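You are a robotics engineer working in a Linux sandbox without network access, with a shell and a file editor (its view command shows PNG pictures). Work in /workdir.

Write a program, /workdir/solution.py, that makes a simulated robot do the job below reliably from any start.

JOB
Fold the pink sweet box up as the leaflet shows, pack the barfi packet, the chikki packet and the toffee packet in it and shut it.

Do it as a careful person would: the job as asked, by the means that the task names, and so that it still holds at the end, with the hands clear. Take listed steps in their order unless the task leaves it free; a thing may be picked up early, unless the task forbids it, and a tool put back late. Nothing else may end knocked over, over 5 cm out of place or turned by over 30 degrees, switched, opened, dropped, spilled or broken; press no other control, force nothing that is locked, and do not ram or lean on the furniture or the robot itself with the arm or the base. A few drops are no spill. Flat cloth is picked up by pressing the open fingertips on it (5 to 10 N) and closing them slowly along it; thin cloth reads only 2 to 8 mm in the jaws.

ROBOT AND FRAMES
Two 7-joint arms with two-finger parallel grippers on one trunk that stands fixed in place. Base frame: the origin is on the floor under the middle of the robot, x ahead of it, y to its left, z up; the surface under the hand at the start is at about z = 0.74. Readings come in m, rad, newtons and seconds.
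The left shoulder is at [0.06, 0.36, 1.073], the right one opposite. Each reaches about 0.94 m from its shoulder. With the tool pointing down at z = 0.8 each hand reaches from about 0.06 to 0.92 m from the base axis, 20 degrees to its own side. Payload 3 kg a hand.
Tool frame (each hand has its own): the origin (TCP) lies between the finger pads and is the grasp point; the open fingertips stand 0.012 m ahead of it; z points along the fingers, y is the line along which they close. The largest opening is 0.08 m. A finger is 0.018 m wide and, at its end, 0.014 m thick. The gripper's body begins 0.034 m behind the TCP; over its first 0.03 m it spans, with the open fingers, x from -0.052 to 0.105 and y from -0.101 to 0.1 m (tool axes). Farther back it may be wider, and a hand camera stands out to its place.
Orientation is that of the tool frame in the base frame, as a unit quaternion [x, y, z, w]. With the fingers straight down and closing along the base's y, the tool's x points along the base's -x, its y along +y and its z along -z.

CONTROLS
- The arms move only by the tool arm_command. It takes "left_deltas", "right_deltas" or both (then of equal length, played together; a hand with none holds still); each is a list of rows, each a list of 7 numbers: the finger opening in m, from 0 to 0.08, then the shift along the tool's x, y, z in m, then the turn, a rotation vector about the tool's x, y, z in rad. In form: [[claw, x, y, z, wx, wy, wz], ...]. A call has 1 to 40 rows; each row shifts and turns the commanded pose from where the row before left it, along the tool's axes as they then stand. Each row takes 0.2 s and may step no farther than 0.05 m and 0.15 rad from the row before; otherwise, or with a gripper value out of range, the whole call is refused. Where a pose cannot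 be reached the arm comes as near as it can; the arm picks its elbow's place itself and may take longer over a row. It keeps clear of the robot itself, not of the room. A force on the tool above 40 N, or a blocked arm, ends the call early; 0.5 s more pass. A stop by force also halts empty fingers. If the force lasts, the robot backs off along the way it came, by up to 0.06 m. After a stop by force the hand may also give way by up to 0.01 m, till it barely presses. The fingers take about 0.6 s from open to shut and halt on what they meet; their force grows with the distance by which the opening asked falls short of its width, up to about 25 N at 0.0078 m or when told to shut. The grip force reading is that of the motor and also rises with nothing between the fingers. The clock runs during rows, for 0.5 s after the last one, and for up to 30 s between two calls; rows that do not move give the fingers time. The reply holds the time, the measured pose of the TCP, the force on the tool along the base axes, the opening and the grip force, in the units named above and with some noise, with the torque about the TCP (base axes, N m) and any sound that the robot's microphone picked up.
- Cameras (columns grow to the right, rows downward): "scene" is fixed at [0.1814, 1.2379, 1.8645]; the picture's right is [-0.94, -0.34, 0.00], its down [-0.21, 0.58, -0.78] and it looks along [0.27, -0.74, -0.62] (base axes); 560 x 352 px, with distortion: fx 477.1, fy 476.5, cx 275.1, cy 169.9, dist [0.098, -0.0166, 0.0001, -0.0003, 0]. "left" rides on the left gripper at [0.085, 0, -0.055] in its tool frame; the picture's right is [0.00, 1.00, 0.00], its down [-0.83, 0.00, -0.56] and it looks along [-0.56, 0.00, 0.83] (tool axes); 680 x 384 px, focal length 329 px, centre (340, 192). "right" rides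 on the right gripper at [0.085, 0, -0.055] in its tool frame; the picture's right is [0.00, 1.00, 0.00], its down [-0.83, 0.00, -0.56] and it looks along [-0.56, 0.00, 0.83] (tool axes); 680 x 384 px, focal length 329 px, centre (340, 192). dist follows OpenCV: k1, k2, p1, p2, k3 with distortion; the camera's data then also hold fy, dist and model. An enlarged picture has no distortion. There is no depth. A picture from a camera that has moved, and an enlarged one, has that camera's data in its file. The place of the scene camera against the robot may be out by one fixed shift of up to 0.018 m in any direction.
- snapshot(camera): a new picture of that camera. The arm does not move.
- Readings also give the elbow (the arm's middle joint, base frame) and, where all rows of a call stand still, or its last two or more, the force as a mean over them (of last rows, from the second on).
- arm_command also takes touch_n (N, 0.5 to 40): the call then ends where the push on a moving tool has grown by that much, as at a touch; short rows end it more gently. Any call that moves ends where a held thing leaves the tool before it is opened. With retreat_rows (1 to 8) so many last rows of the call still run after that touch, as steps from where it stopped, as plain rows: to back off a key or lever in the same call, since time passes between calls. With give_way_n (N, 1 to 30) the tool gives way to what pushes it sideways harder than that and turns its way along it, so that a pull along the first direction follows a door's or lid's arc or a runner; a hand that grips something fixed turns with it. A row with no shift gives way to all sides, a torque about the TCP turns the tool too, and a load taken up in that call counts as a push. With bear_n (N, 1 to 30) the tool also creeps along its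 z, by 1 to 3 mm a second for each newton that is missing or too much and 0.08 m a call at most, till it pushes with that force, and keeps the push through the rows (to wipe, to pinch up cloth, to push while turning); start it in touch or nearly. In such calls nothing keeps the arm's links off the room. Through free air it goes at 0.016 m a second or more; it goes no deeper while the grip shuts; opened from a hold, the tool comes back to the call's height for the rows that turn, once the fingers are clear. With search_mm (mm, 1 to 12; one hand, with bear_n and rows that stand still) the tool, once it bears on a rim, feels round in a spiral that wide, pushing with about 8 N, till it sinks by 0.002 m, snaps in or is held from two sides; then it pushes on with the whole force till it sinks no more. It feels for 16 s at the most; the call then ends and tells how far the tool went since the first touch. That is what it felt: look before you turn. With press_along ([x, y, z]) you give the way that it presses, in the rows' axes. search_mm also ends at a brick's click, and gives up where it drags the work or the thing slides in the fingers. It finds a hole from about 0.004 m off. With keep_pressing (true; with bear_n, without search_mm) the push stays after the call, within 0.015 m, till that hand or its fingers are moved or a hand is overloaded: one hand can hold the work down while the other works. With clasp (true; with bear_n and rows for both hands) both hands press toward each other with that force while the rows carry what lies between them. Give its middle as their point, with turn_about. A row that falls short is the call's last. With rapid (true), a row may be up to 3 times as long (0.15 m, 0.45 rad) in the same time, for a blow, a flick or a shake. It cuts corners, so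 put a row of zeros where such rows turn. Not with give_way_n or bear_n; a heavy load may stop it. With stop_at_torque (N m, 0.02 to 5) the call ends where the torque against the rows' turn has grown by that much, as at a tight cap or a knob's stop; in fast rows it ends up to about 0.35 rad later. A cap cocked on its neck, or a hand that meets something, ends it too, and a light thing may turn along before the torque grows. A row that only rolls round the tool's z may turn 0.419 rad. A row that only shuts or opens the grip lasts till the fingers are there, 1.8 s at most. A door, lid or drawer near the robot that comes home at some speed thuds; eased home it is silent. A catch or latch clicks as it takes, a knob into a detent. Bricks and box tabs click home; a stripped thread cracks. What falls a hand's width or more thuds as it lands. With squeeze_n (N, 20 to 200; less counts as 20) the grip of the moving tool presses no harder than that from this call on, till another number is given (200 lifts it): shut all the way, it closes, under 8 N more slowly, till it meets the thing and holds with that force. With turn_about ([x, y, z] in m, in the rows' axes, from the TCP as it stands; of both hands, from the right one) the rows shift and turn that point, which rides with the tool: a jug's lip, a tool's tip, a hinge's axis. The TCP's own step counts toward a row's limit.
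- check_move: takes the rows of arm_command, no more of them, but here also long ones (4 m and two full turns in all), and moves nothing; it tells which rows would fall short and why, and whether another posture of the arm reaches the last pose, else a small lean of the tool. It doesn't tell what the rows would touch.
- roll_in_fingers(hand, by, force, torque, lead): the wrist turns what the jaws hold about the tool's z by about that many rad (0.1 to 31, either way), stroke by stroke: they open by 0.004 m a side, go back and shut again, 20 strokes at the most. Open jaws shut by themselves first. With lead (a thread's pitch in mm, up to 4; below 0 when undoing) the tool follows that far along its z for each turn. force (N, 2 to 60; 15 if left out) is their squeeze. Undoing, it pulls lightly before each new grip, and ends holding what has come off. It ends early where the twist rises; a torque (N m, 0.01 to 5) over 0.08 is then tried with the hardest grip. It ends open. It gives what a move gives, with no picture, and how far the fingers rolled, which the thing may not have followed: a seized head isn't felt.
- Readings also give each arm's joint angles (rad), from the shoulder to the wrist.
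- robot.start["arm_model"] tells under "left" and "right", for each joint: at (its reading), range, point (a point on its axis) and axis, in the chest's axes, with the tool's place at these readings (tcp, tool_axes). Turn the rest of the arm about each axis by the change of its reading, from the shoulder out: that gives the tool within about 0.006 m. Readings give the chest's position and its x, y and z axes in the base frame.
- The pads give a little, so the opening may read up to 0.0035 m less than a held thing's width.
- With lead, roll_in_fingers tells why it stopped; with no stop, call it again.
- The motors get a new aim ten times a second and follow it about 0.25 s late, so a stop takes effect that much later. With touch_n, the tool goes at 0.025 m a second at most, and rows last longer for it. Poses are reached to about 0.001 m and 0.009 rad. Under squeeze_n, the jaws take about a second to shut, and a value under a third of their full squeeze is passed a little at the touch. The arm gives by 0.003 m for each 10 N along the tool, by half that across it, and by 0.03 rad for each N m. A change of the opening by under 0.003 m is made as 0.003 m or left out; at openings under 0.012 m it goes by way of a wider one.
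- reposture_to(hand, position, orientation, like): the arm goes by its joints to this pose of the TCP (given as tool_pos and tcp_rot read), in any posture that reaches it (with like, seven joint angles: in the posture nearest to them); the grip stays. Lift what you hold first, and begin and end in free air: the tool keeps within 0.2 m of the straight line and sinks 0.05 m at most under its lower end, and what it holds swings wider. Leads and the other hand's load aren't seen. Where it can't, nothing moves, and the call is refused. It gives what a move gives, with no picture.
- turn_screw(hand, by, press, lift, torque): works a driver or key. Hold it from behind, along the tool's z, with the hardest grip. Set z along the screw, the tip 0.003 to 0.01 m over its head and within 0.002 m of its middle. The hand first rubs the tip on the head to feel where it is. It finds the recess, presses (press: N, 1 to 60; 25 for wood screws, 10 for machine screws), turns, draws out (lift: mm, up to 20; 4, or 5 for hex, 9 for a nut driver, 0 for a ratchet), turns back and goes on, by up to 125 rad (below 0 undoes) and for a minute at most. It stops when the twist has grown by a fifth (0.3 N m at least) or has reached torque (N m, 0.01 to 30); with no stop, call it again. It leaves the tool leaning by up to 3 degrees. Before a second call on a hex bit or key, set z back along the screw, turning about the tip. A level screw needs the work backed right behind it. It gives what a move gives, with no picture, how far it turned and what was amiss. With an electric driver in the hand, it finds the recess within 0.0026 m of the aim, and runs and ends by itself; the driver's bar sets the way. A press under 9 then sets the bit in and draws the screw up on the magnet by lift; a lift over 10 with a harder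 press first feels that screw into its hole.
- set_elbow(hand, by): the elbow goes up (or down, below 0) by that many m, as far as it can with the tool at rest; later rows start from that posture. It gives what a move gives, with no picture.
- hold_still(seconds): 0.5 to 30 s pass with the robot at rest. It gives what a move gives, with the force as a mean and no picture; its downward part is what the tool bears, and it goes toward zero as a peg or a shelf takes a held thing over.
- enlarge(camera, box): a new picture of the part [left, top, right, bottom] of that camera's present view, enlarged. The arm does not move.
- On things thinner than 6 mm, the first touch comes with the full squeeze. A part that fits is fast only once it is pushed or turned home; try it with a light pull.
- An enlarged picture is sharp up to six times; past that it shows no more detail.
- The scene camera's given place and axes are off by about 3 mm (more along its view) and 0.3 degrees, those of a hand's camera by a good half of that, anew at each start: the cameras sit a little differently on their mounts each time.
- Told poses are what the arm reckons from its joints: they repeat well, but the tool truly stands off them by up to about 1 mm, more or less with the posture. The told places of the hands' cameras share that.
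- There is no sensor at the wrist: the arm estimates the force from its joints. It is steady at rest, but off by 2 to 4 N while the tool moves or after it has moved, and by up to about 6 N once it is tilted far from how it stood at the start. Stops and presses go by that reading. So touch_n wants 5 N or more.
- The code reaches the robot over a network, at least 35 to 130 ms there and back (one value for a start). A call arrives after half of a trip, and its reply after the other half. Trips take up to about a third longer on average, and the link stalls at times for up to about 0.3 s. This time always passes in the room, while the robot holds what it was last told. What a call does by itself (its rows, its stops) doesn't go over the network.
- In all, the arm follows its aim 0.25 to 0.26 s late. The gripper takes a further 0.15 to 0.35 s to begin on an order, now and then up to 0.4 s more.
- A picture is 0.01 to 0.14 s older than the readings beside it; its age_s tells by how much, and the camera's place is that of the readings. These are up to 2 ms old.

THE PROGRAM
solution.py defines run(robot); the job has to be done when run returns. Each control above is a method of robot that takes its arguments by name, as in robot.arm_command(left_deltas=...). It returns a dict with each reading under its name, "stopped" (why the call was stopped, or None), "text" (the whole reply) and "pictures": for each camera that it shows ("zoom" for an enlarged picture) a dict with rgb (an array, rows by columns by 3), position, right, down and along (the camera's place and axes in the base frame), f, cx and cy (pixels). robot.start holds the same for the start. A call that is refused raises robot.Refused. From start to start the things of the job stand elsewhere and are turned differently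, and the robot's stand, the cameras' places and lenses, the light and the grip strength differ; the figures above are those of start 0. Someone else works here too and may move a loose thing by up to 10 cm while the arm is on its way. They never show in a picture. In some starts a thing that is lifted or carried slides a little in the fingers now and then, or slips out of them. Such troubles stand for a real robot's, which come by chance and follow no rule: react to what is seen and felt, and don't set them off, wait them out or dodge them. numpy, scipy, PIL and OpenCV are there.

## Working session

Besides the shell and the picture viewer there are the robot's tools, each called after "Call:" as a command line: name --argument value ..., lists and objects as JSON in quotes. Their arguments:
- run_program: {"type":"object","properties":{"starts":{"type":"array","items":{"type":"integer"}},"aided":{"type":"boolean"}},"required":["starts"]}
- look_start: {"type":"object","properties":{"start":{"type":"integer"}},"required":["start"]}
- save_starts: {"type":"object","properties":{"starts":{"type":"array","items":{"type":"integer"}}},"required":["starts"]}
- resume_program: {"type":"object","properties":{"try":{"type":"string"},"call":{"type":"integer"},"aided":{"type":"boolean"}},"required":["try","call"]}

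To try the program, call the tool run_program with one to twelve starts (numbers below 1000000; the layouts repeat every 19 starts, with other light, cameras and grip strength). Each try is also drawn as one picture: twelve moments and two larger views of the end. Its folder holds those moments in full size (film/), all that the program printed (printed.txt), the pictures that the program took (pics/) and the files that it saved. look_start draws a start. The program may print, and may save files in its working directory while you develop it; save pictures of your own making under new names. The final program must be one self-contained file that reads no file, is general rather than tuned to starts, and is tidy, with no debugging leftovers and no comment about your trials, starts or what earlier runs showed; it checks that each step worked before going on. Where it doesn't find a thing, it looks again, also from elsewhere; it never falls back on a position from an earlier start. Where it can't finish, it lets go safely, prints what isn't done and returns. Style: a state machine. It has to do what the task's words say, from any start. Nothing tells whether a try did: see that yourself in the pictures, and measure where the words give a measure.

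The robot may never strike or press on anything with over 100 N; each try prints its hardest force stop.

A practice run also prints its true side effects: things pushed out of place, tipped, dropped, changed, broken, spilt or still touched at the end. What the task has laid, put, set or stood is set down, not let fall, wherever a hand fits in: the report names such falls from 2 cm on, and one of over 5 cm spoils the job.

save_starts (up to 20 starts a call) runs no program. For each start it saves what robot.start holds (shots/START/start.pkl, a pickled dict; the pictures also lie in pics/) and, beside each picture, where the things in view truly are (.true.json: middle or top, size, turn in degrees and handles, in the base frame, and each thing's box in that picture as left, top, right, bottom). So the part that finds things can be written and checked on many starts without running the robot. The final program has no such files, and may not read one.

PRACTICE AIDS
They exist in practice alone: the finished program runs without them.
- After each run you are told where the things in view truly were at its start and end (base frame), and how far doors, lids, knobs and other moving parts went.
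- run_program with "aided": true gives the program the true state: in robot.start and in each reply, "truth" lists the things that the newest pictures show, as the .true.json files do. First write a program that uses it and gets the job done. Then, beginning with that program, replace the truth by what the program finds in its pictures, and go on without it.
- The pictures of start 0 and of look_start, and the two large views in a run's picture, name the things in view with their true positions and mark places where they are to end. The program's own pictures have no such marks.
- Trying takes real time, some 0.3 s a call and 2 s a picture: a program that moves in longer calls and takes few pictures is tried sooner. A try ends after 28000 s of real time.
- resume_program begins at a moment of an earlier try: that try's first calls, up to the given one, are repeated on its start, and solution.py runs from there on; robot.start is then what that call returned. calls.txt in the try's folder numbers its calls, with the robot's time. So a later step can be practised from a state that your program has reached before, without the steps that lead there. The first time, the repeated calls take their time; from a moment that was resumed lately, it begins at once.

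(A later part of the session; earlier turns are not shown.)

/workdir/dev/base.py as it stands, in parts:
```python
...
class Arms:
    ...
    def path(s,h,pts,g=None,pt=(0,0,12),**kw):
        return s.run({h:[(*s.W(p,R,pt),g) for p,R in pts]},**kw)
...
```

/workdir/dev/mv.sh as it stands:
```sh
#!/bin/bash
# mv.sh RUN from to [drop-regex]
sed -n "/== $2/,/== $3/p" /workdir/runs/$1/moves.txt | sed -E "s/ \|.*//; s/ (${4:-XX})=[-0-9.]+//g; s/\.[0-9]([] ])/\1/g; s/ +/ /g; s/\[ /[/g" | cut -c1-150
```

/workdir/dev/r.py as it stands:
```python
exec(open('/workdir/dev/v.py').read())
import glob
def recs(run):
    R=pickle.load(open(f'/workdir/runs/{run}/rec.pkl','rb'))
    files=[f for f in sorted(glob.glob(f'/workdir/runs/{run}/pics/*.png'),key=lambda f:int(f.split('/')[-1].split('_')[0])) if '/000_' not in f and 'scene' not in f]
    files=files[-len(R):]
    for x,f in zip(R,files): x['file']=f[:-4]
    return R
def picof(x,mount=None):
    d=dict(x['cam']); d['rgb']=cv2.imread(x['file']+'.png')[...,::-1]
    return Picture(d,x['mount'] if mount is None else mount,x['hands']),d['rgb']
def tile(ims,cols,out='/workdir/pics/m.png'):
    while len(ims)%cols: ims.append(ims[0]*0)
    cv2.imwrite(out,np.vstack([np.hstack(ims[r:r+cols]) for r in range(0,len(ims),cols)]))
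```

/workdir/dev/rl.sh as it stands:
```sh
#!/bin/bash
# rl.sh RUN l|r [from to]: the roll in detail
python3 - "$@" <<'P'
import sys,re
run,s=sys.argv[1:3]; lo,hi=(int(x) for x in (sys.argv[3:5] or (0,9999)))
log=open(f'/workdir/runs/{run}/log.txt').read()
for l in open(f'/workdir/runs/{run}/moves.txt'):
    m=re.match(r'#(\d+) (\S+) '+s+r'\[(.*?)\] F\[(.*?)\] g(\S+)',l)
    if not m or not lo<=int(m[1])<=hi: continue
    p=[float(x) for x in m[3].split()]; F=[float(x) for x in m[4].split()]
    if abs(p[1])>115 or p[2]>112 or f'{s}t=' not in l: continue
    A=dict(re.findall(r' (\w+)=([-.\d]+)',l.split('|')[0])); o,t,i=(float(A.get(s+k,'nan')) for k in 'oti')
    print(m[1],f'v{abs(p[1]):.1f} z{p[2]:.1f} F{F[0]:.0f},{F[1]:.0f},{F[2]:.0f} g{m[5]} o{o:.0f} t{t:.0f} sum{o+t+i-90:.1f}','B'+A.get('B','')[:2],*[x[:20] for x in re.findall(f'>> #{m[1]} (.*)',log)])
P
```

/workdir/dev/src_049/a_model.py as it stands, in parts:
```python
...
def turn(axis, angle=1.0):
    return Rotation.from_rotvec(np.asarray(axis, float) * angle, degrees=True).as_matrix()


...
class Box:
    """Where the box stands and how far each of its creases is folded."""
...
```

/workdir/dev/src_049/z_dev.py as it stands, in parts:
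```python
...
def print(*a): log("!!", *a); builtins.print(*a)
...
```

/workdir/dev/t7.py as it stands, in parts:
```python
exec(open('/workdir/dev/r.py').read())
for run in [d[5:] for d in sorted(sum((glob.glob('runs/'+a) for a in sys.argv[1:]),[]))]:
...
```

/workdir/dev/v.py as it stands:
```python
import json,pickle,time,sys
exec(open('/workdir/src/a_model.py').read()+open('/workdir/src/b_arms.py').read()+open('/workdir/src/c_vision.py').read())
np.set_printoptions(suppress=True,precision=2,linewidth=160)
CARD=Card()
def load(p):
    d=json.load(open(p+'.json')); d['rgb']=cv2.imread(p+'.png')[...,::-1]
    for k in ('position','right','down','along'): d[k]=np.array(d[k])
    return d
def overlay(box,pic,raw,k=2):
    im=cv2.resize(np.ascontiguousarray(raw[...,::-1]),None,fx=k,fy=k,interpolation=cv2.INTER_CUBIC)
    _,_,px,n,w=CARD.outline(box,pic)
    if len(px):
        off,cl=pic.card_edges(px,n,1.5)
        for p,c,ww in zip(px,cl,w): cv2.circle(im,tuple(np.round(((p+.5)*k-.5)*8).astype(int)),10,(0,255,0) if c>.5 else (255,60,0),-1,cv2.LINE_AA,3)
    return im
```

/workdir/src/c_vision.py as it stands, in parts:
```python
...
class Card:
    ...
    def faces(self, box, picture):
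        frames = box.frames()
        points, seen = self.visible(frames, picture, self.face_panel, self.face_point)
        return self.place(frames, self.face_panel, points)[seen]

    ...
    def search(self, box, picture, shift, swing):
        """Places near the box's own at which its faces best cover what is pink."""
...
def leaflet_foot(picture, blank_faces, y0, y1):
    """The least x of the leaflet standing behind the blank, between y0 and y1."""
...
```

```bash
cd /workdir && cat > dev/t8.py <<'P'
exec(open('/workdir/dev/r.py').read())
import os,sys
seen=set(); ims=[]
for d in sorted(glob.glob('/workdir/runs/0[4-9]*_start*'),reverse=True):
    s=int(d.split('start')[-1])
    if s in seen or not os.path.exists(d+'/rec.pkl'): continue
    R=recs(os.path.basename(d))
    if not R or R[0]['call']>4 or 'out' not in R[0]: continue
    seen.add(s); x=R[0]; pic,raw=picof(x); box=Box(*x['out'])
    t=[t for t in x['truth'] if 'leaflet' in t['name']]
    foot=None
    if t:
        t=t[0]; c=1000*np.array(t['centre']); Rz=turn(Z,t['yaw']+90)
        a,b=c+Rz@(-96.5,-210,0),c+Rz@(-96.5,210,0)
        ys=np.linspace(0,1,100)[:,None]*(b-a)+a; ys=ys[(ys[:,1]>90)&(ys[:,1]<420)]
        foot=ys[:,0].min() if len(ys) else None
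    f=leaflet_foot(pic,CARD.faces(box,pic),90,420)
    print(os.path.basename(d),s%19,round(f),foot and round(foot),'***' if foot and abs(foot-f)>15 else '')
    im=cv2.resize(np.ascontiguousarray(raw[...,::-1]),None,fx=.42,fy=.42,interpolation=cv2.INTER_AREA); cv2.putText(im,str(s),(3,14),0,.5,(0,0,255),2); ims.append(im)
tile(ims,6)
P
python3 dev/t8.py
```

```text
056_start37 18 852 None 
056_start36 17 868 None 
056_start34 15 852 None 
056_start33 14 897 None 
056_start32 13 555 None 
056_start28 9 760 None 
056_start26 7 898 None 
056_start24 5 796 None 
056_start22 3 834 None 
056_start21 2 890 None 
049_start35 16 750 None 
049_start31 12 800 None 
049_start30 11 756 None 
049_start29 10 857 None 
049_start27 8 887 None 
049_start25 6 896 None 
049_start23 4 751 None 
049_start20 1 771 None 
049_start19 0 904 None 
046_start9 9 751 None 
046_start7 7 901 None 
046_start5 5 798 None 
046_start3 3 835 None 
046_start2 2 894 None 
046_start13 13 748 None 
041_start6 6 890 None 
041_start4 4 751 None 
041_start1 1 771 None 
```

View /workdir/pics/m.png

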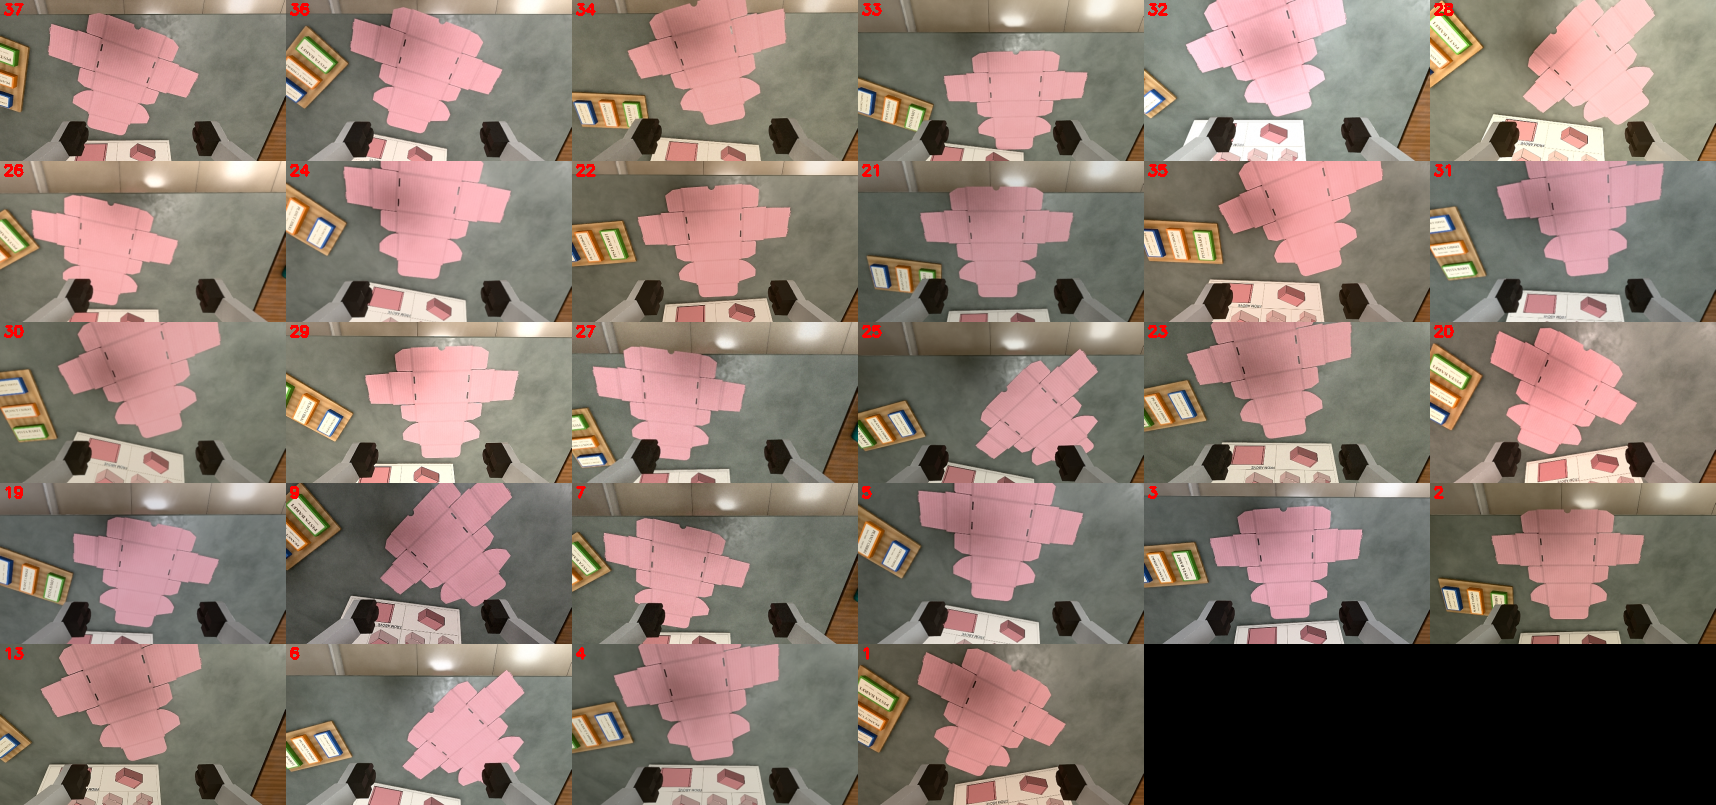

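```bash
cd /workdir && cat > dev/t9.py <<'P'
exec(open('/workdir/dev/r.py').read())
R=recs('056_start32'); ims=[]
for x in R[:1]+R[2:5]+R[9:11]:
    pic,raw=picof(x); p=(pic.layers[...,2]*255).astype(np.uint8)
    ims+= [np.ascontiguousarray(raw[...,::-1]),np.dstack([p]*3)]
    print(x['call'],raw[130,130],raw[40,440],raw[200,400],raw[80,280])
tile([cv2.resize(i,None,fx=.6,fy=.6,interpolation=cv2.INTER_AREA) for i in ims],4)
P
python3 dev/t9.py
```

```text
3 [255 221 232] [254 222 231] [253 222 233] [228 158 164]
8 [27 14  6] [128 134 125] [255 226 236] [240 175 182]
11 [97 97 89] [240 174 181] [235 168 177] [184 125 128]
13 [111 111 105] [139 141 137] [243 175 185] [228 165 173]
40 [112 113 106] [145 147 141] [237 167 174] [237 169 179]
46 [119 122 113] [150 151 146] [37 29 21] [242 173 183]
```

View /workdir/pics/m.png

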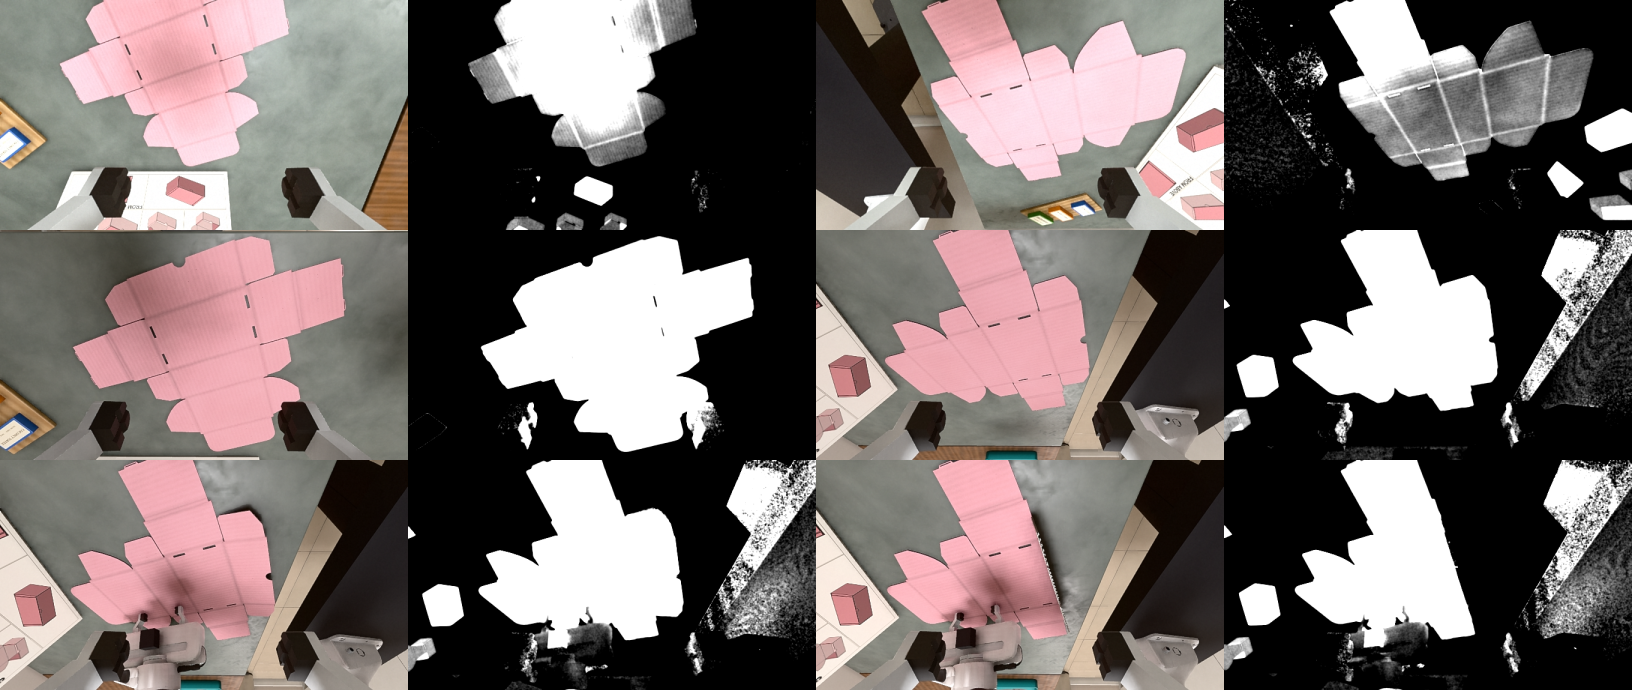

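Call:
save_starts --starts '[38,39,40,41,42,43,44,45,46,47,48,49,50,51,52,53,54,55,56,57]'

```text
shots/38: start.pkl, pics/000_scene.true.json, pics/000_right.true.json, pics/000_left.true.json
shots/39: start.pkl, pics/000_scene.true.json, pics/000_right.true.json, pics/000_left.true.json
shots/40: start.pkl, pics/000_scene.true.json, pics/000_right.true.json, pics/000_left.true.json
shots/41: start.pkl, pics/000_scene.true.json, pics/000_right.true.json, pics/000_left.true.json
shots/42: start.pkl, pics/000_scene.true.json, pics/000_right.true.json, pics/000_left.true.json
shots/43: start.pkl, pics/000_scene.true.json, pics/000_right.true.json, pics/000_left.true.json
shots/44: start.pkl, pics/000_scene.true.json, pics/000_right.true.json, pics/000_left.true.json
shots/45: start.pkl, pics/000_scene.true.json, pics/000_right.true.json, pics/000_left.true.json
shots/46: start.pkl, pics/000_scene.true.json, pics/000_right.true.json, pics/000_left.true.json
shots/47: start.pkl, pics/000_scene.true.json, pics/000_right.true.json, pics/000_left.true.json
shots/48: start.pkl, pics/000_scene.true.json, pics/000_right.true.json, pics/000_left.true.json
shots/49: start.pkl, pics/000_scene.true.json, pics/000_right.true.json, pics/000_left.true.json
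shots/50: start.pkl, pics/000_scene.true.json, pics/000_right.true.json, pics/000_left.true.json
shots/51: start.pkl, pics/000_scene.true.json, pics/000_right.true.json, pics/000_left.true.json
shots/52: start.pkl, pics/000_scene.true.json, pics/000_right.true.json, pics/000_left.true.json
shots/53: start.pkl, pics/000_scene.true.json, pics/000_right.true.json, pics/000_left.true.json
shots/54: start.pkl, pics/000_scene.true.json, pics/000_right.true.json, pics/000_left.true.json
shots/55: start.pkl, pics/000_scene.true.json, pics/000_right.true.json, pics/000_left.true.json
shots/56: start.pkl, pics/000_scene.true.json, pics/000_right.true.json, pics/000_left.true.json
shots/57: start.pkl, pics/000_scene.true.json, pics/000_right.true.json, pics/000_left.true.json
```

Call:
save_starts --starts '[58,59,60,61,62,63,64,65,66,67,68,69,70,71,72,73,74,75,76,77]'

```text
shots/58: start.pkl, pics/000_scene.true.json, pics/000_right.true.json, pics/000_left.true.json
shots/59: start.pkl, pics/000_scene.true.json, pics/000_right.true.json, pics/000_left.true.json
shots/60: start.pkl, pics/000_scene.true.json, pics/000_right.true.json, pics/000_left.true.json
shots/61: start.pkl, pics/000_scene.true.json, pics/000_right.true.json, pics/000_left.true.json
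shots/62: start.pkl, pics/000_scene.true.json, pics/000_right.true.json, pics/000_left.true.json
shots/63: start.pkl, pics/000_scene.true.json, pics/000_right.true.json, pics/000_left.true.json
shots/64: start.pkl, pics/000_scene.true.json, pics/000_right.true.json, pics/000_left.true.json
shots/65: start.pkl, pics/000_scene.true.json, pics/000_right.true.json, pics/000_left.true.json
shots/66: start.pkl, pics/000_scene.true.json, pics/000_right.true.json, pics/000_left.true.json
shots/67: start.pkl, pics/000_scene.true.json, pics/000_right.true.json, pics/000_left.true.json
shots/68: start.pkl, pics/000_scene.true.json, pics/000_right.true.json, pics/000_left.true.json
shots/69: start.pkl, pics/000_scene.true.json, pics/000_right.true.json, pics/000_left.true.json
shots/70: start.pkl, pics/000_scene.true.json, pics/000_right.true.json, pics/000_left.true.json
shots/71: start.pkl, pics/000_scene.true.json, pics/000_right.true.json, pics/000_left.true.json
shots/72: start.pkl, pics/000_scene.true.json, pics/000_right.true.json, pics/000_left.true.json
shots/73: start.pkl, pics/000_scene.true.json, pics/000_right.true.json, pics/000_left.true.json
shots/74: start.pkl, pics/000_scene.true.json, pics/000_right.true.json, pics/000_left.true.json
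shots/75: start.pkl, pics/000_scene.true.json, pics/000_right.true.json, pics/000_left.true.json
shots/76: start.pkl, pics/000_scene.true.json, pics/000_right.true.json, pics/000_left.true.json
shots/77: start.pkl, pics/000_scene.true.json, pics/000_right.true.json, pics/000_left.true.json
```

```bash
cd /workdir && cat > dev/t10.py <<'P'
exec(open('/workdir/dev/r.py').read())
rows=[]; ims=[]
for s in list(range(19))+list(range(38,78)):
    for cam in ('left','right'):
        im=cv2.imread(f'/workdir/shots/{s}/pics/000_{cam}.png')
        if im is None: continue
        r,g,b=cv2.split(cv2.GaussianBlur(im[...,::-1].astype(np.float32),(0,0),1.5))
        m=(np.minimum(r+b-2*g,r-g)/(r+g+b+30)>0.02)&(r>110)
        m=cv2.erode(m.astype(np.uint8),np.ones((9,9)))>0
        if m.sum()<3000: continue
        px=np.stack([r,g,b],-1)[m]; k=np.argsort(px.sum(1)); hi=px[k[int(.9*len(k))]]
        ratio=np.minimum(px[:,0]+px[:,2]-2*px[:,1],px[:,0]-px[:,1])/(px.sum(1)+30)
        rows.append((np.percentile(ratio,10),s,cam,hi.round(),np.median(px,0).round(),im))
rows.sort(key=lambda r:r[0])
for r in rows[:14]+rows[-3:]: print(round(r[0],3),*r[1:5])
print(len(rows))
tile([cv2.resize(r[5],None,fx=.5,fy=.5,interpolation=cv2.INTER_AREA) for r in rows[:8]],4)
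P
python3 dev/t10.py
```

```text
0.026 69 right [232. 152. 154.] [221. 137. 134.]
0.035 68 right [217. 176. 168.] [224. 153. 151.]
0.038 74 left [234. 161. 159.] [216. 141. 137.]
0.039 42 left [246. 182. 187.] [215. 154. 156.]
0.046 50 left [222. 158. 153.] [197. 136. 128.]
0.048 48 right [209. 155. 169.] [177. 139. 139.]
0.05 5 left [213. 152. 161.] [176. 124. 128.]
0.05 16 right [218. 151. 148.] [191. 135. 122.]
0.05 38 left [254. 183. 178.] [242. 165. 160.]
0.052 66 right [230. 162. 162.] [215. 146. 141.]
0.052 47 left [241. 172. 173.] [218. 161. 156.]
0.055 12 left [236. 161. 160.] [218. 144. 141.]
0.058 9 right [205. 135. 138.] [185. 129. 135.]
0.06 61 left [227. 152. 151.] [207. 135. 131.]
0.124 50 right [224. 145. 136.] [216. 140. 131.]
0.125 1 left [230. 154. 150.] [194. 129. 123.]
0.126 66 left [242. 160. 152.] [214. 139. 129.]
118
```

View /workdir/pics/m.png

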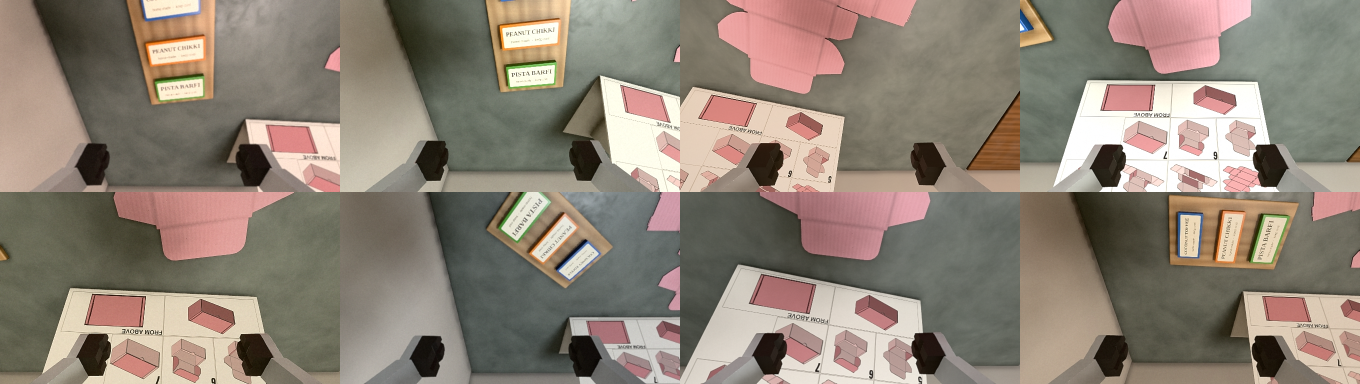

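```bash
cd /workdir && cat > dev/el.sh <<'E'
#!/bin/bash
# el.sh RUN from to: right hand place, elbow and joints
sed -n "/== $2/,/== $3/p" /workdir/runs/$1/moves.txt | python3 -c "
import sys,re
for l in sys.stdin:
    if l.startswith('==') or 'elbow' in l: print(l.strip()[:150]); continue
    m=re.match(r'(#\d+) \S+ .*?r\[(.*?)\] F',l); e=re.search(r're\[(.*?)\] \[(.*?)\]',l)
    if m: print(m[1],[round(float(x)) for x in m[2].split()],'e',[round(float(x)) for x in e[1].split()],[round(float(x)) for x in e[2].split()])
"
E
chmod +x dev/el.sh; dev/el.sh 056_start33 "pack the barfi" XXX | head -52
```

```text
== pack the barfi packet
#422 [-54, -28, 45] e [293, -216, 1251] [25, 43, 23, 105, -19, 30, -32]
#423 [-54, -28, 45] e [293, -216, 1251] [25, 43, 23, 105, -19, 30, -32]
#424 [-56, -31, 176] e [250, -247, 1313] [20, 29, 30, 106, -13, 43, -35]
#425 [-50, -180, 209] e [180, -310, 1373] [1, 10, 35, 127, 4, 38, -57]
#426 [9, -200, 230] e [206, -317, 1362] [0, 14, 32, 118, 1, 44, -61]
#428 [-23, -404, 319] e [133, -341, 1391] [-7, -1, 19, 118, 3, 77, 11]
#430 [152, -344, 183] e [301, -330, 1291] [2, 34, 15, 91, -5, 61, 42]
#432 [201, -368, 67] e [369, -331, 1175] [2, 58, 14, 66, -3, 69, 36]
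#434 [201, -368, 30] e [375, -329, 1154] [2, 61, 13, 65, -3, 67, 36]
#435 [201, -368, 12] e [378, -328, 1142] [3, 63, 13, 64, -3, 66, 36]
#436 [201, -368, 18] e [377, -328, 1147] [2, 63, 13, 64, -3, 66, 36]
#437 [201, -368, 18] e [377, -328, 1147] [2, 63, 13, 64, -3, 66, 36]
#438 [201, -368, 85] e [365, -331, 1185] [2, 56, 13, 67, -3, 70, 36]
#439 [-30, -250, 90] e [201, -238, 1341] [48, 21, -16, 133, 4, 21, 119]
#442 [-8, -42, 139] e [155, -115, 1267] [81, 42, -41, 98, 29, 46, 119]
#443 [-3, -41, 96] e [159, -96, 1238] [80, 48, -41, 97, 35, 44, 115]
#444 [4, -41, 42] e [175, -85, 1207] [77, 54, -37, 94, 37, 40, 114]
#445 [4, -42, 42] e [176, -85, 1207] [77, 54, -37, 94, 37, 40, 114]
#447 [-12, -42, 171] e [134, -111, 1272] [87, 42, -49, 98, 34, 51, 116]
#448 [-31, -250, 221] e [138, -265, 1376] [83, 10, -54, 126, 11, 48, 52]
== pack the chikki packet
#454 [-16, -404, 321] e [136, -354, 1391] [73, -3, -59, 118, 1, 77, 13]
#456 [120, -421, 188] e [246, -218, 1301] [54, 36, -52, 103, 34, 64, 12]
#458 [134, -426, 69] e [280, -193, 1247] [49, 47, -44, 105, 44, 47, 6]
#460 [133, -426, 32] e [292, -188, 1226] [48, 51, -42, 104, 47, 45, 5]
#461 [134, -426, 10] e [300, -187, 1213] [46, 53, -40, 103, 48, 43, 4]
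#462 [133, -426, 16] e [297, -188, 1217] [46, 52, -40, 103, 48, 44, 5]
#463 [133, -426, 16] e [298, -188, 1217] [46, 52, -40, 103, 48, 44, 5]
#464 [133, -427, 85] e [274, -197, 1257] [50, 45, -45, 106, 42, 48, 7]
#465 [-30, -250, 90] e [114, -123, 1291] [94, 39, -59, 130, 55, 34, 86]
#468 [-8, 0, 135] e [127, -71, 1210] [90, 56, -56, 88, 47, 56, 114]
#469 [-2, 0, 90] e [139, -65, 1189] [87, 60, -52, 87, 49, 53, 114]
#470 [5, 0, 37] e [153, -58, 1156] [84, 65, -49, 84, 52, 50, 113]
#471 [5, 0, 37] e [153, -58, 1156] [84, 65, -49, 84, 52, 50, 113]
#473 [-12, 1, 166] e [122, -78, 1226] [92, 53, -57, 89, 45, 59, 115]
#474 [-30, -250, 221] e [117, -234, 1369] [100, 16, -71, 127, 21, 50, 46]
== pack the toffee packet
#480 [-17, -402, 321] e [147, -391, 1386] [98, -10, -82, 117, -6, 77, 19]
#482 [28, -445, 266] e [184, -414, 1370] [121, -15, -110, 117, -12, 68, 28]
#483 [39, -453, 252] e [194, -426, 1363] [123, -18, -112, 117, -15, 66, 32]
#485 [36, -434, 250] e [195, -426, 1363] [123, -19, -110, 118, -17, 64, 27]
#486 [36, -428, 250] e [194, -416, 1366] [125, -17, -112, 118, -14, 64, 25]
#488 [11, -201, 229] e [279, -433, 1304] [141, -40, -103, 116, -38, 53, -34]
#496 [-17, -403, 320] e [148, -398, 1385] [99, -11, -82, 118, -7, 78, 21]
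#498 [31, -449, 263] e [186, -415, 1369] [122, -16, -112, 117, -12, 68, 29]
#499 [39, -457, 249] e [194, -425, 1364] [124, -18, -114, 117, -14, 66, 31]
#501 [27, -338, 240] e [216, -433, 1351] [127, -25, -104, 121, -24, 57, 1]
#502 [28, -352, 241] e [210, -432, 1354] [126, -24, -104, 121, -23, 58, 6]
#504 [27, -343, 241] e [213, -433, 1352] [126, -25, -104, 121, -24, 58, 3]
#505 [26, -340, 241] e [214, -433, 1352] [127, -25, -104, 121, -24, 58, 3]
#507 [25, -331, 242] e [216, -434, 1350] [127, -25, -103, 121, -24, 57, 1]
```

```bash
cd /workdir && python3 - <<'P'
import glob,re,os
for d in sorted(glob.glob('runs/049_start*')+glob.glob('runs/056_start*')):
    step=None; worst={}
    for l in open(d+'/moves.txt'):
        if l.startswith('=='): step=l[3:].strip(); continue
        e=re.search(r're\[(.*?)\] \[(.*?)\]',l)
        if e:
            y=float(e[1].split()[1]); worst[step]=min(worst.get(step,0),y)
    print(d[5:],{k[5:22]:round(v) for k,v in worst.items() if v<-385})
P
python3 - <<'P'
import pickle,numpy as np
s=pickle.load(open('/workdir/shots/0/start.pkl','rb'))
m=s['arm_model']['right']; print(m.keys() if isinstance(m,dict) else type(m)); print(m)
P
```

```text
049_start19 {}
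049_start20 {'the toffee packet': -453}
049_start23 {'rate the cameras': -405}
049_start25 {'the barfi packet': -391}
049_start27 {'the barfi packet': -422}
049_start29 {'the barfi packet': -404}
049_start30 {'rate the cameras': -386}
049_start31 {'the barfi packet': -394}
049_start33 {'the front wall': -420, ' the back wall': -419}
049_start34 {}
049_start35 {}
049_start36 {}
056_start21 {'the toffee packet': -436}
056_start22 {'the toffee packet': -427, 'the flap in': -407}
056_start24 {'the barfi packet': -398, 'the chikki packet': -393}
056_start26 {'the toffee packet': -525}
056_start28 {'the chikki packet': -428}
056_start32 {'rate the cameras': -395}
056_start33 {'the toffee packet': -436}
056_start34 {'the flap in': -406}
056_start36 {'the toffee packet': -428}
056_start37 {'the toffee packet': -476, 'the flap in': -414}
dict_keys(['at', 'range', 'point', 'axis', 'slides', 'tcp', 'tool_axes'])
{'at': [0.13579, -0.36163, 0.1131, 2.4932, 0.04695, 1.00915, 0.21607], 'range': [[-2.86234, 2.86234], [-1.72788, 1.72788], [-2.86234, 2.86234], [0.10472, 3.03687], [-2.86234, 2.86234], [-0.57596, 3.12414], [-3.64774, 2.07694]], 'point': [[0.06, -0.36, 0.0], [0.06, -0.36, 0.0], [-0.0508, -0.3751, 0.2956], [0.0239, -0.3555, 0.3246], [0.3833, -0.2725, 0.1895], [0.3833, -0.2725, 0.1895], [0.4692, -0.2537, 0.0825]], 'axis': [[0.0, 0.0, 1.0], [-0.1354, 0.9908, 0.0], [-0.3506, -0.0479, 0.9353], [-0.2391, 0.9702, -0.0399], [0.8263, 0.1817, -0.5332], [-0.2148, 0.9767, -0.0002], [-0.0007, -0.0003, -1.0]], 'slides': [False, False, False, False, False, False, False], 'tcp': [0.4691, -0.2537, -0.0175], 'tool_axes': [[-1.0, -0.0004, 0.0007], [-0.0004, 1.0, -0.0003], [-0.0007, -0.0003, -1.0]]}
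```

```bash
cd /workdir && sed -n '/== pack the barfi/,/== pack the chikki/p' runs/056_start21/log.txt | cut -c1-170 | head -24; dev/el.sh 056_start21 "pack the barfi" "pack the chikki" | sed -n 6,22p; dev/mv.sh 056_start21 "pack the barfi" "pack the chikki" "[a-zA-Z]+" | sed -n 8,18p; python3 - <<'P'
import json,glob,numpy as np
for s in range(19):
    T={}
    for f in glob.glob(f'/workdir/shots/{s}/pics/*.true.json'):
        t=json.load(open(f)); t=t if isinstance(t,list) else t.get('things',t)
        T.update({x['name']:x for x in t})
    print(s,[(n[:3],[round(1000*v) for v in x['centre'][:2]],x.get('yaw')) for n,x in sorted(T.items()) if 'packet' in n])
P
```

```text
== pack the barfi packet #430 t=715
  fit#438 barfi 1.00 [ 740.5 -141.6  756.1  172.1] (array([ 3.5,  1.4, -9.9]), np.float64(0.1), 0)
  fit#440 barfi 1.00 [ 738.5 -144.3  760.4  172.2] (array([ 1.5, -1.3, -5.6]), np.float64(0.2), 0)
  fit#442 barfi 0.80 [ 737.7 -143.9  761.   172.2] (array([ 0.7, -0.9, -5. ]), np.float64(0.2), 0)
   >> #444 right hand out of reach, approached as far as the arm can: row 6 (row 6: the arm is stretched; short by 0.003 m and 0.0 rad)
  fit#447 barfi 0.80 [ 737.6 -144.   761.1  172.3] (array([ 0.6, -1. , -4.9]), np.float64(0.3), 0)
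!! pack the barfi packet: the fingers had no room beside the barfi packet
  look#459l 0.80 at [557.4 166.4] 1.0 true[ 1.  -0.5] -0.0 B=89 L=-64 rw=93/90 
  fit#466 barfi 0.98 [ 744.6 -120.3  757.   168.4] (array([ 2.6,  1.7, -9. ]), np.float64(0.4), 0)
  fit#468 barfi 1.00 [ 743.3 -123.4  761.1  168.6] (array([ 1.3, -1.4, -4.9]), np.float64(0.6), 0)
   >> #469 right hand out of reach, approached as far as the arm can: row 2 (row 2: the arm is stretched; short by 0.005 m and 0.017 rad)
  fit#470 barfi 0.97 [ 741.6 -123.3  761.5  168.6] (array([-0.4, -1.3, -4.5]), np.float64(0.6), 0)
   >> #471 right hand out of reach, approached as far as the arm can: row 5 (row 5: the arm is stretched; short by 0.007 m and 0.0 rad)
   >> #472 right hand out of reach, approached as far as the arm can: row 22 (row 22: the arm is stretched; short by 0.003 m and 0.0 rad)
   >> #474 right hand out of reach, approached as far as the arm can: row 2 (row 2: the arm is stretched; short by 0.011 m and 0.0 rad)
  fit#475 barfi 0.81 [ 742.4 -122.9  761.4  168.7] (array([ 0.4, -0.9, -4.6]), np.float64(0.7), 0)
!! pack the barfi packet: the fingers had no room beside the barfi packet
  look#487l 0.81 at [557.6 166.6] 1.0 true[ 0.9 -0.6] -0.1 B=89 L=-64 rw=94/90 
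  fit#494 barfi 0.59 [748.2 -99.8 759.  168.1] (array([ 1.2,  1.2, -7. ]), np.float64(0.1), 0)
  fit#496 barfi 1.00 [ 747.9 -102.5  760.4  168.7] (array([ 0.9, -1.5, -5.6]), np.float64(0.7), 0)
   >> #497 right hand out of reach, approached as far as the arm can: row 2 (row 2: the arm is stretched; short by 0.015 m and 0.035 rad)
  fit#498 barfi 0.96 [ 746.9 -101.9  761.2  168.6] (array([-0.1, -0.9, -4.8]), np.float64(0.6), 0)
   >> #499 right hand out of reach, approached as far as the arm can: row 3 (row 3: the arm is stretched; short by 0.014 m and 0.0 rad)
   >> #500 right hand out of reach, approached as far as the arm can: row 32 (row 32: the arm is stretched; short by 0.003 m and 0.0 rad)
#435 [6, -199, 229] e [210, -317, 1360] [-1, 15, 33, 118, 0, 45, -59]
#437 [-29, -405, 320] e [136, -341, 1390] [-7, -1, 20, 117, 4, 77, 12]
#439 [164, -310, 181] e [322, -313, 1262] [5, 40, 17, 81, -9, 66, 30]
#441 [216, -321, 65] e [378, -284, 1076] [10, 75, 14, 33, -8, 86, 25]
#443 [215, -321, 29] e [374, -279, 1039] [11, 82, 14, 26, -8, 86, 24]
#444 [214, -323, 19] e [375, -280, 1038] [12, 82, 11, 28, -5, 85, 23]
#445 [213, -322, 16] e [375, -279, 1042] [12, 81, 8, 29, -3, 84, 23]
#446 [216, -321, 67] e [377, -282, 1081] [12, 74, 9, 34, -3, 85, 24]
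#448 [174, -315, 37] e [346, -282, 1210] [14, 50, 4, 85, -5, 45, 28]
#449 [175, -315, 27] e [348, -281, 1204] [14, 52, 4, 84, -5, 44, 28]
#450 [175, -315, 27] e [348, -281, 1204] [14, 52, 4, 84, -5, 44, 28]
#451 [179, -294, 27] e [350, -271, 1195] [16, 54, 4, 81, -5, 46, 30]
#452 [177, -293, 116] e [327, -278, 1243] [16, 44, 5, 83, -4, 53, 29]
#454 [177, -293, 116] e [327, -278, 1243] [16, 44, 5, 83, -4, 53, 29]
#455 [178, -293, 185] e [310, -283, 1269] [16, 39, 5, 82, -4, 60, 29]
#456 [177, -294, 260] e [296, -287, 1287] [15, 35, 5, 78, -3, 68, 29]
#457 [6, -201, 230] e [204, -310, 1362] [5, 14, 27, 118, 3, 45, -61]
#437 727 r[-29 -404 319] F[1 1 -0] g79 true[1 -0] -0.5
#439 730 r[164. -309 181] F[1 0 -0] g79 true[1 -0] -0.7
#441 732 r[216. -320 65] F[0 1 -2. ] g75 true[1 -0] -0.7
#443 733 r[214 -321 29. ] F[1 1. -0] g75 M[2 15. 20. ] true[1 -0] -0.4
#444 736 r[213 -322 19] F[1 2 -0] g75 M[-3 5 25. ] true[1 -0] -0.4
#445 737 r[212 -321 16] F[1 1 -0] g75 M[-5 18 30. ] true[1 -0] -0.4
#446 738 r[216 -321 66] F[2. 0 -1] g75 true[1 -0] -0.7
#448 741 r[174 -314 37] F[0 0 0. ] g0 M[5 -4 34. ] true[1 -0] -0.4
#449 744 r[174 -315. 26] F[0 1 1] g0 M[1 11. 21. ] touch true[1 -0] -0.4
#450 744 r[174 -315. 26] F[0 1 3] g0 M[-1 10. 20. ] true[1 -0] -0.4
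#451 746 r[178 -294 26] F[-1 -2 7] g0 M[14 -12 29. ] true[1 -0] -0.4
0 [('bar', [665, -184], 156.0), ('chi', [631, -262], 156.0), ('tof', [596, -340], 156.0)]
1 [('bar', [475, -241], -129.0), ('chi', [541, -295], -129.0), ('tof', [607, -348], -129.0)]
2 [('bar', [737, -143], 172.0), ('chi', [726, -227], 172.0), ('tof', [714, -311], 172.0)]
3 [('bar', [584, -203], -175.0), ('chi', [592, -288], -175.0), ('tof', [599, -372], -175.0)]
4 [('bar', [611, -385], 11.0), ('chi', [595, -302], 11.0), ('tof', [579, -218], 11.0)]
5 [('bar', [441, -342], -39.0), ('chi', [494, -276], -39.0), ('tof', [547, -209], -39.0)]
6 [('bar', [692, -379], 15.0), ('chi', [670, -297], 15.0), ('tof', [648, -215], 15.0)]
7 [('bar', [555, -308], -153.0), ('chi', [594, -384], -153.0), ('tof', [632, -460], -153.0)]
8 [('bar', [653, -377], -83.0), ('chi', [738, -366], -83.0), ('tof', [822, -355], -83.0)]
9 [('bar', [426, -218], -147.0), ('chi', [472, -290], -147.0), ('tof', [518, -361], -147.0)]
10 [('bar', [546, -348], -38.0), ('chi', [598, -281], -38.0), ('tof', [650, -214], -38.0)]
11 [('bar', [688, -272], 96.0), ('chi', [603, -281], 96.0), ('tof', [519, -290], 96.0)]
12 [('bar', [682, -280], 98.0), ('chi', [598, -291], 98.0), ('tof', [513, -302], 98.0)]
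13 [('bar', [515, -452], -55.0), ('chi', [585, -404], -55.0), ('tof', [655, -355], -55.0)]
14 [('bar', [720, -184], 156.0), ('chi', [685, -261], 156.0), ('tof', [650, -339], 156.0)]
15 [('bar', [707, -167], 177.0), ('chi', [702, -252], 177.0), ('tof', [698, -337], 177.0)]
16 [('bar', [586, -140], 177.0), ('chi', [582, -225], 177.0), ('tof', [577, -310], 177.0)]
17 [('bar', [490, -208], -139.0), ('chi', [545, -272], -139.0), ('tof', [601, -336], -139.0)]
18 [('bar', [475, -304], -114.0), ('chi', [553, -338], -114.0), ('tof', [631, -372], -114.0)]
```

```bash
cd /workdir && dev/rl.sh 056_start33 r | awk 'NR%1==0' | cut -c1-90 | paste - - | column -t -s$'\t'; echo; dev/rl.sh 056_start21 l 225 246; grep -E "^#24[1-5] " runs/056_start21/moves.txt | cut -c1-260
```

```text
225 v67.4 z59.8 F0,-1,0 g79.9 o90 t18 sum87.7 B87
226 v67.7 z43.8 F-0,0,2 g79.9 o90 t21 sum108.0 B87
227 v66.7 z41.5 F-3,-0,8 g79.9 o90 t19 sum109.7 B87
228 v66.0 z41.6 F2,0,7 g79.9 o90 t19 sum109.8 B87
229 v65.8 z41.4 F1,4,13 g79.9 o90 t22 sum109.9 B87
230 v65.6 z41.4 F-0,4,16 g79.9 o90 t24 sum110.0 B87
231 v69.5 z38.2 F-0,1,15 g79.9 o90 t31 sum116.9 B87
232 v69.1 z37.7 F-0,-0,18 g79.9 o90 t37 sum116.8 B87
233 v72.7 z34.2 F0,-2,15 g79.9 o90 t58 sum123.6 B87
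234 v71.1 z32.5 F0,-2,15 g79.9 o90 t76 sum125.1 B87
235 v75.3 z30.4 F-1,2,17 g79.9 o90 t82 sum131.0 B87
236 v75.3 z30.3 F-1,1,21 g79.9 o90 t82 sum131.4 B87
237 v78.9 z29.0 F1,1,21 g79.9 o90 t87 sum136.2 B87
238 v79.1 z29.0 F0,0,23 g79.9 o90 t87 sum136.3 B87
240 v81.5 z32.2 F-2,-1,1 g79.9 o87 t73 sum132.5 B87
241 v82.4 z30.2 F-1,-3,-0 g28.1 o89 t79 sum157.2 B86 stopped in row 11 (l
242 v82.7 z31.3 F-1,-3,-1 g28.4 o89 t78 sum156.8 B86
243 v89.4 z37.4 F-2,-5,-2 g13.9 o90 t73 sum172.5 B86
244 v90.9 z37.7 F-0,-4,-1 g9.2 o90 t73 sum180.0 B85 stopped in row 1 (ri
245 v91.1 z37.8 F-1,-1,-0 g21.5 o90 t74 sum179.0 B85
246 v91.2 z108.0 F-1,-1,1 g21.5 o90 t74 sum179.0 B
#241 430.1 l[-4.2 82.4 30.2] F[-1.3 -3.  -0.5] g28.1 touch B=86.8 F=89.9 lbe=89.3 lfe=89.4 li=79.8 lo=88.6 lt=78.8 rbe=86.1 rfe=86.0 true[0.3 0.5] 0.0 | le[ 279.   325.9 1313.1] [  8.  28.   2. 130.  -3.  23.  13.] re[ 306.2 -234.8 1249.1] [ 20.  44.  25. 108.
#242 431.0 l[-4.4 82.7 31.3] F[-1.  -3.3 -0.7] g28.4  B=86.8 F=89.9 lbe=89.3 lfe=89.4 li=79.7 lo=88.6 lt=78.5 rbe=86.1 rfe=86.0 true[0.3 0.8] -0.0 | le[ 278.1  326.  1313.9] [  8.  28.   2. 130.  -3.  23.  13.] re[ 306.2 -234.8 1249.1] [ 20.  44.  25. 108.  -6
#243 433.6 l[-3.6 89.4 37.4] F[-1.8 -5.1 -2. ] g13.9  B=86.8 F=89.9 lbe=89.4 lfe=89.5 li=99.9 lo=89.5 lt=73.1 rbe=86.1 rfe=86.0 true[0.6 2. ] -0.2 | le[ 274.   329.9 1317.1] [  7.  27.   3. 130.  -3.  23.  12.] re[ 307.  -237.2 1248. ] [ 19.  44.  25. 108.  -6
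#244 434.7 l[-4.  90.9 37.7] F[-0.4 -3.6 -0.8] g9.2 touch B=85.6 F=88.9 lbe=89.5 lfe=89.5 li=107.3 lo=89.9 lt=72.8 rbe=86.1 rfe=86.0 true[0.6 1.5] -0.1 | le[ 274.1  329.  1318. ] [  7.  27.   2. 131.  -3.  23.  12.] re[ 305.8 -236.9 1249. ] [ 19.  44.  25. 108
#245 435.8 l[-3.9 91.1 37.8] F[-1.2 -1.2 -0.3] g21.5  B=85.6 F=89.4 lbe=89.5 lfe=89.5 li=105.1 lo=89.8 lt=74.1 rbe=86.1 rfe=86.0 true[0.5 0.6] -0.1 | le[ 273.9  331.1 1317.9] [  7.  27.   3. 131.  -3.  22.  11.] re[ 307.1 -237.  1248. ] [ 19.  44.  25. 108.  -bash: column: command not found
```

```bash
cd /workdir && diff <(sed -n '/^def crease_wall_top/,/^def fold_wing/p' dev/src_049/d_folds.py) <(sed -n '/^def crease_wall_top/,/^def fold_wing/p' src/d_folds.py); python3 - <<'P'
import glob,re,os
for d in sorted(glob.glob('/workdir/runs/046_start*')+glob.glob('/workdir/runs/049_start*')+glob.glob('/workdir/runs/056_start*')):
    A={}
    for l in open(d+'/moves.txt'):
        A.update(re.findall(r' (\w+)=([-.\d]+)',l.split('|')[0]))
    log=open(d+'/log.txt').read()
    n=[int(x) for x in re.findall(r'== (?:roll the left wall|roll the right wall|fold the right wing) #(\d+)',log)]
    print(d[14:],*[f"{k}={A.get(k)}" for k in ('lo','lt','li','ro','rt','ri','L')],[b-a for a,b in zip(n,n[1:])])
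P
```

```text
21c21
<     for _ in range(3):
---
>     for opening in (10.2, 0, 10.2, 0):
23c23
<         for _ in range(4):
---
>         for _ in range(10):
25,26c25,26
<                 arms.nudge(side, 2 * Z)
<                 arms.nudge(side, -2 * Z)
---
>                 arms.nudge(side, 3 * Z)
>                 arms.nudge(side, np.clip(30 - arms.where(side)[2], -6, -2) * Z)
28c28
<         arms.nudge(side, 0.8 * side * V - 0.5 * Z, 10.2)
---
>         arms.nudge(side, 0.8 * side * V - 0.5 * Z, opening)
046_start13 lo=89.6 lt=89.0 li=90.4 ro=89.6 rt=89.4 ri=90.0 L=90.3 [52, 72]
046_start2 lo=89.6 lt=89.4 li=90.0 ro=89.6 rt=88.7 ri=90.7 L=-65.5 [48, 68]
046_start3 lo=89.6 lt=88.8 li=90.6 ro=89.6 rt=89.3 ri=90.1 L=90.7 [55, 70]
046_start5 lo=89.6 lt=90.3 li=89.1 ro=89.6 rt=89.8 ri=89.6 L=90.7 [50, 75]
046_start7 lo=89.6 lt=90.0 li=89.5 ro=89.6 rt=89.0 ri=90.5 L=91.5 [51, 77]
046_start9 lo=41.1 lt=3.2 li=90.0 ro=8.5 rt=2.2 ri=None L=2.1 []
049_start19 lo=89.6 lt=89.3 li=90.2 ro=89.6 rt=89.5 ri=89.9 L=-64.8 [65, 69]
049_start20 lo=89.6 lt=90.1 li=89.4 ro=89.6 rt=88.7 ri=90.7 L=-63.4 [75, 81]
049_start23 lo=89.6 lt=89.4 li=90.0 ro=89.6 rt=90.0 ri=89.4 L=91.0 [54, 68]
049_start25 lo=89.6 lt=89.4 li=90.1 ro=89.6 rt=89.8 ri=89.6 L=90.2 [49, 68]
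049_start27 lo=89.6 lt=89.8 li=89.6 ro=89.6 rt=89.6 ri=89.8 L=-65.6 [51, 68]
049_start29 lo=89.6 lt=89.2 li=90.2 ro=89.6 rt=89.1 ri=90.3 L=90.9 [59, 87]
049_start30 lo=89.6 lt=89.4 li=90.0 ro=89.6 rt=88.8 ri=90.6 L=90.2 [55, 71]
049_start31 lo=89.6 lt=89.3 li=90.2 ro=89.6 rt=89.7 ri=89.8 L=90.4 [61, 67]
049_start33 lo=89.6 lt=89.4 li=90.0 ro=89.6 rt=88.8 ri=90.6 L=90.5 [126, 113]
049_start34 lo=89.6 lt=89.1 li=90.3 ro=89.6 rt=89.8 ri=89.6 L=-68.8 [56, 89]
049_start35 lo=89.6 lt=90.3 li=89.2 ro=89.6 rt=89.4 ri=90.0 L=90.8 [50, 74]
049_start36 lo=89.6 lt=89.4 li=90.1 ro=89.6 rt=89.7 ri=89.7 L=90.3 [128, 96]
056_start21 lo=89.6 lt=89.1 li=90.4 ro=89.6 rt=89.4 ri=90.0 L=-64.4 [79, 67]
056_start22 lo=89.6 lt=89.4 li=90.0 ro=89.7 rt=80.6 ri=98.8 L=91.5 [70, 79]
056_start24 lo=89.6 lt=90.3 li=89.1 ro=89.6 rt=89.9 ri=89.5 L=90.9 [51, 68]
056_start26 lo=89.6 lt=89.5 li=89.9 ro=89.6 rt=89.9 ri=89.5 L=-64.9 [65, 78]
056_start28 lo=89.6 lt=90.3 li=89.1 ro=89.7 rt=81.6 ri=97.8 L=-65.2 [49, 84]
056_start32 lo=None lt=None li=None ro=None rt=None ri=None L=None []
056_start33 lo=89.6 lt=89.3 li=90.1 ro=89.7 rt=80.8 ri=98.5 L=-64.8 [52, 88]
056_start34 lo=89.6 lt=90.0 li=89.5 ro=89.6 rt=89.4 ri=90.0 L=91.4 [55, 109]
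056_start36 lo=89.6 lt=90.4 li=89.0 ro=89.6 rt=90.0 ri=89.5 L=-64.2 [63, 79]
056_start37 lo=89.6 lt=88.6 li=90.9 ro=89.7 rt=80.7 ri=98.6 L=91.0 [71, 79]
```

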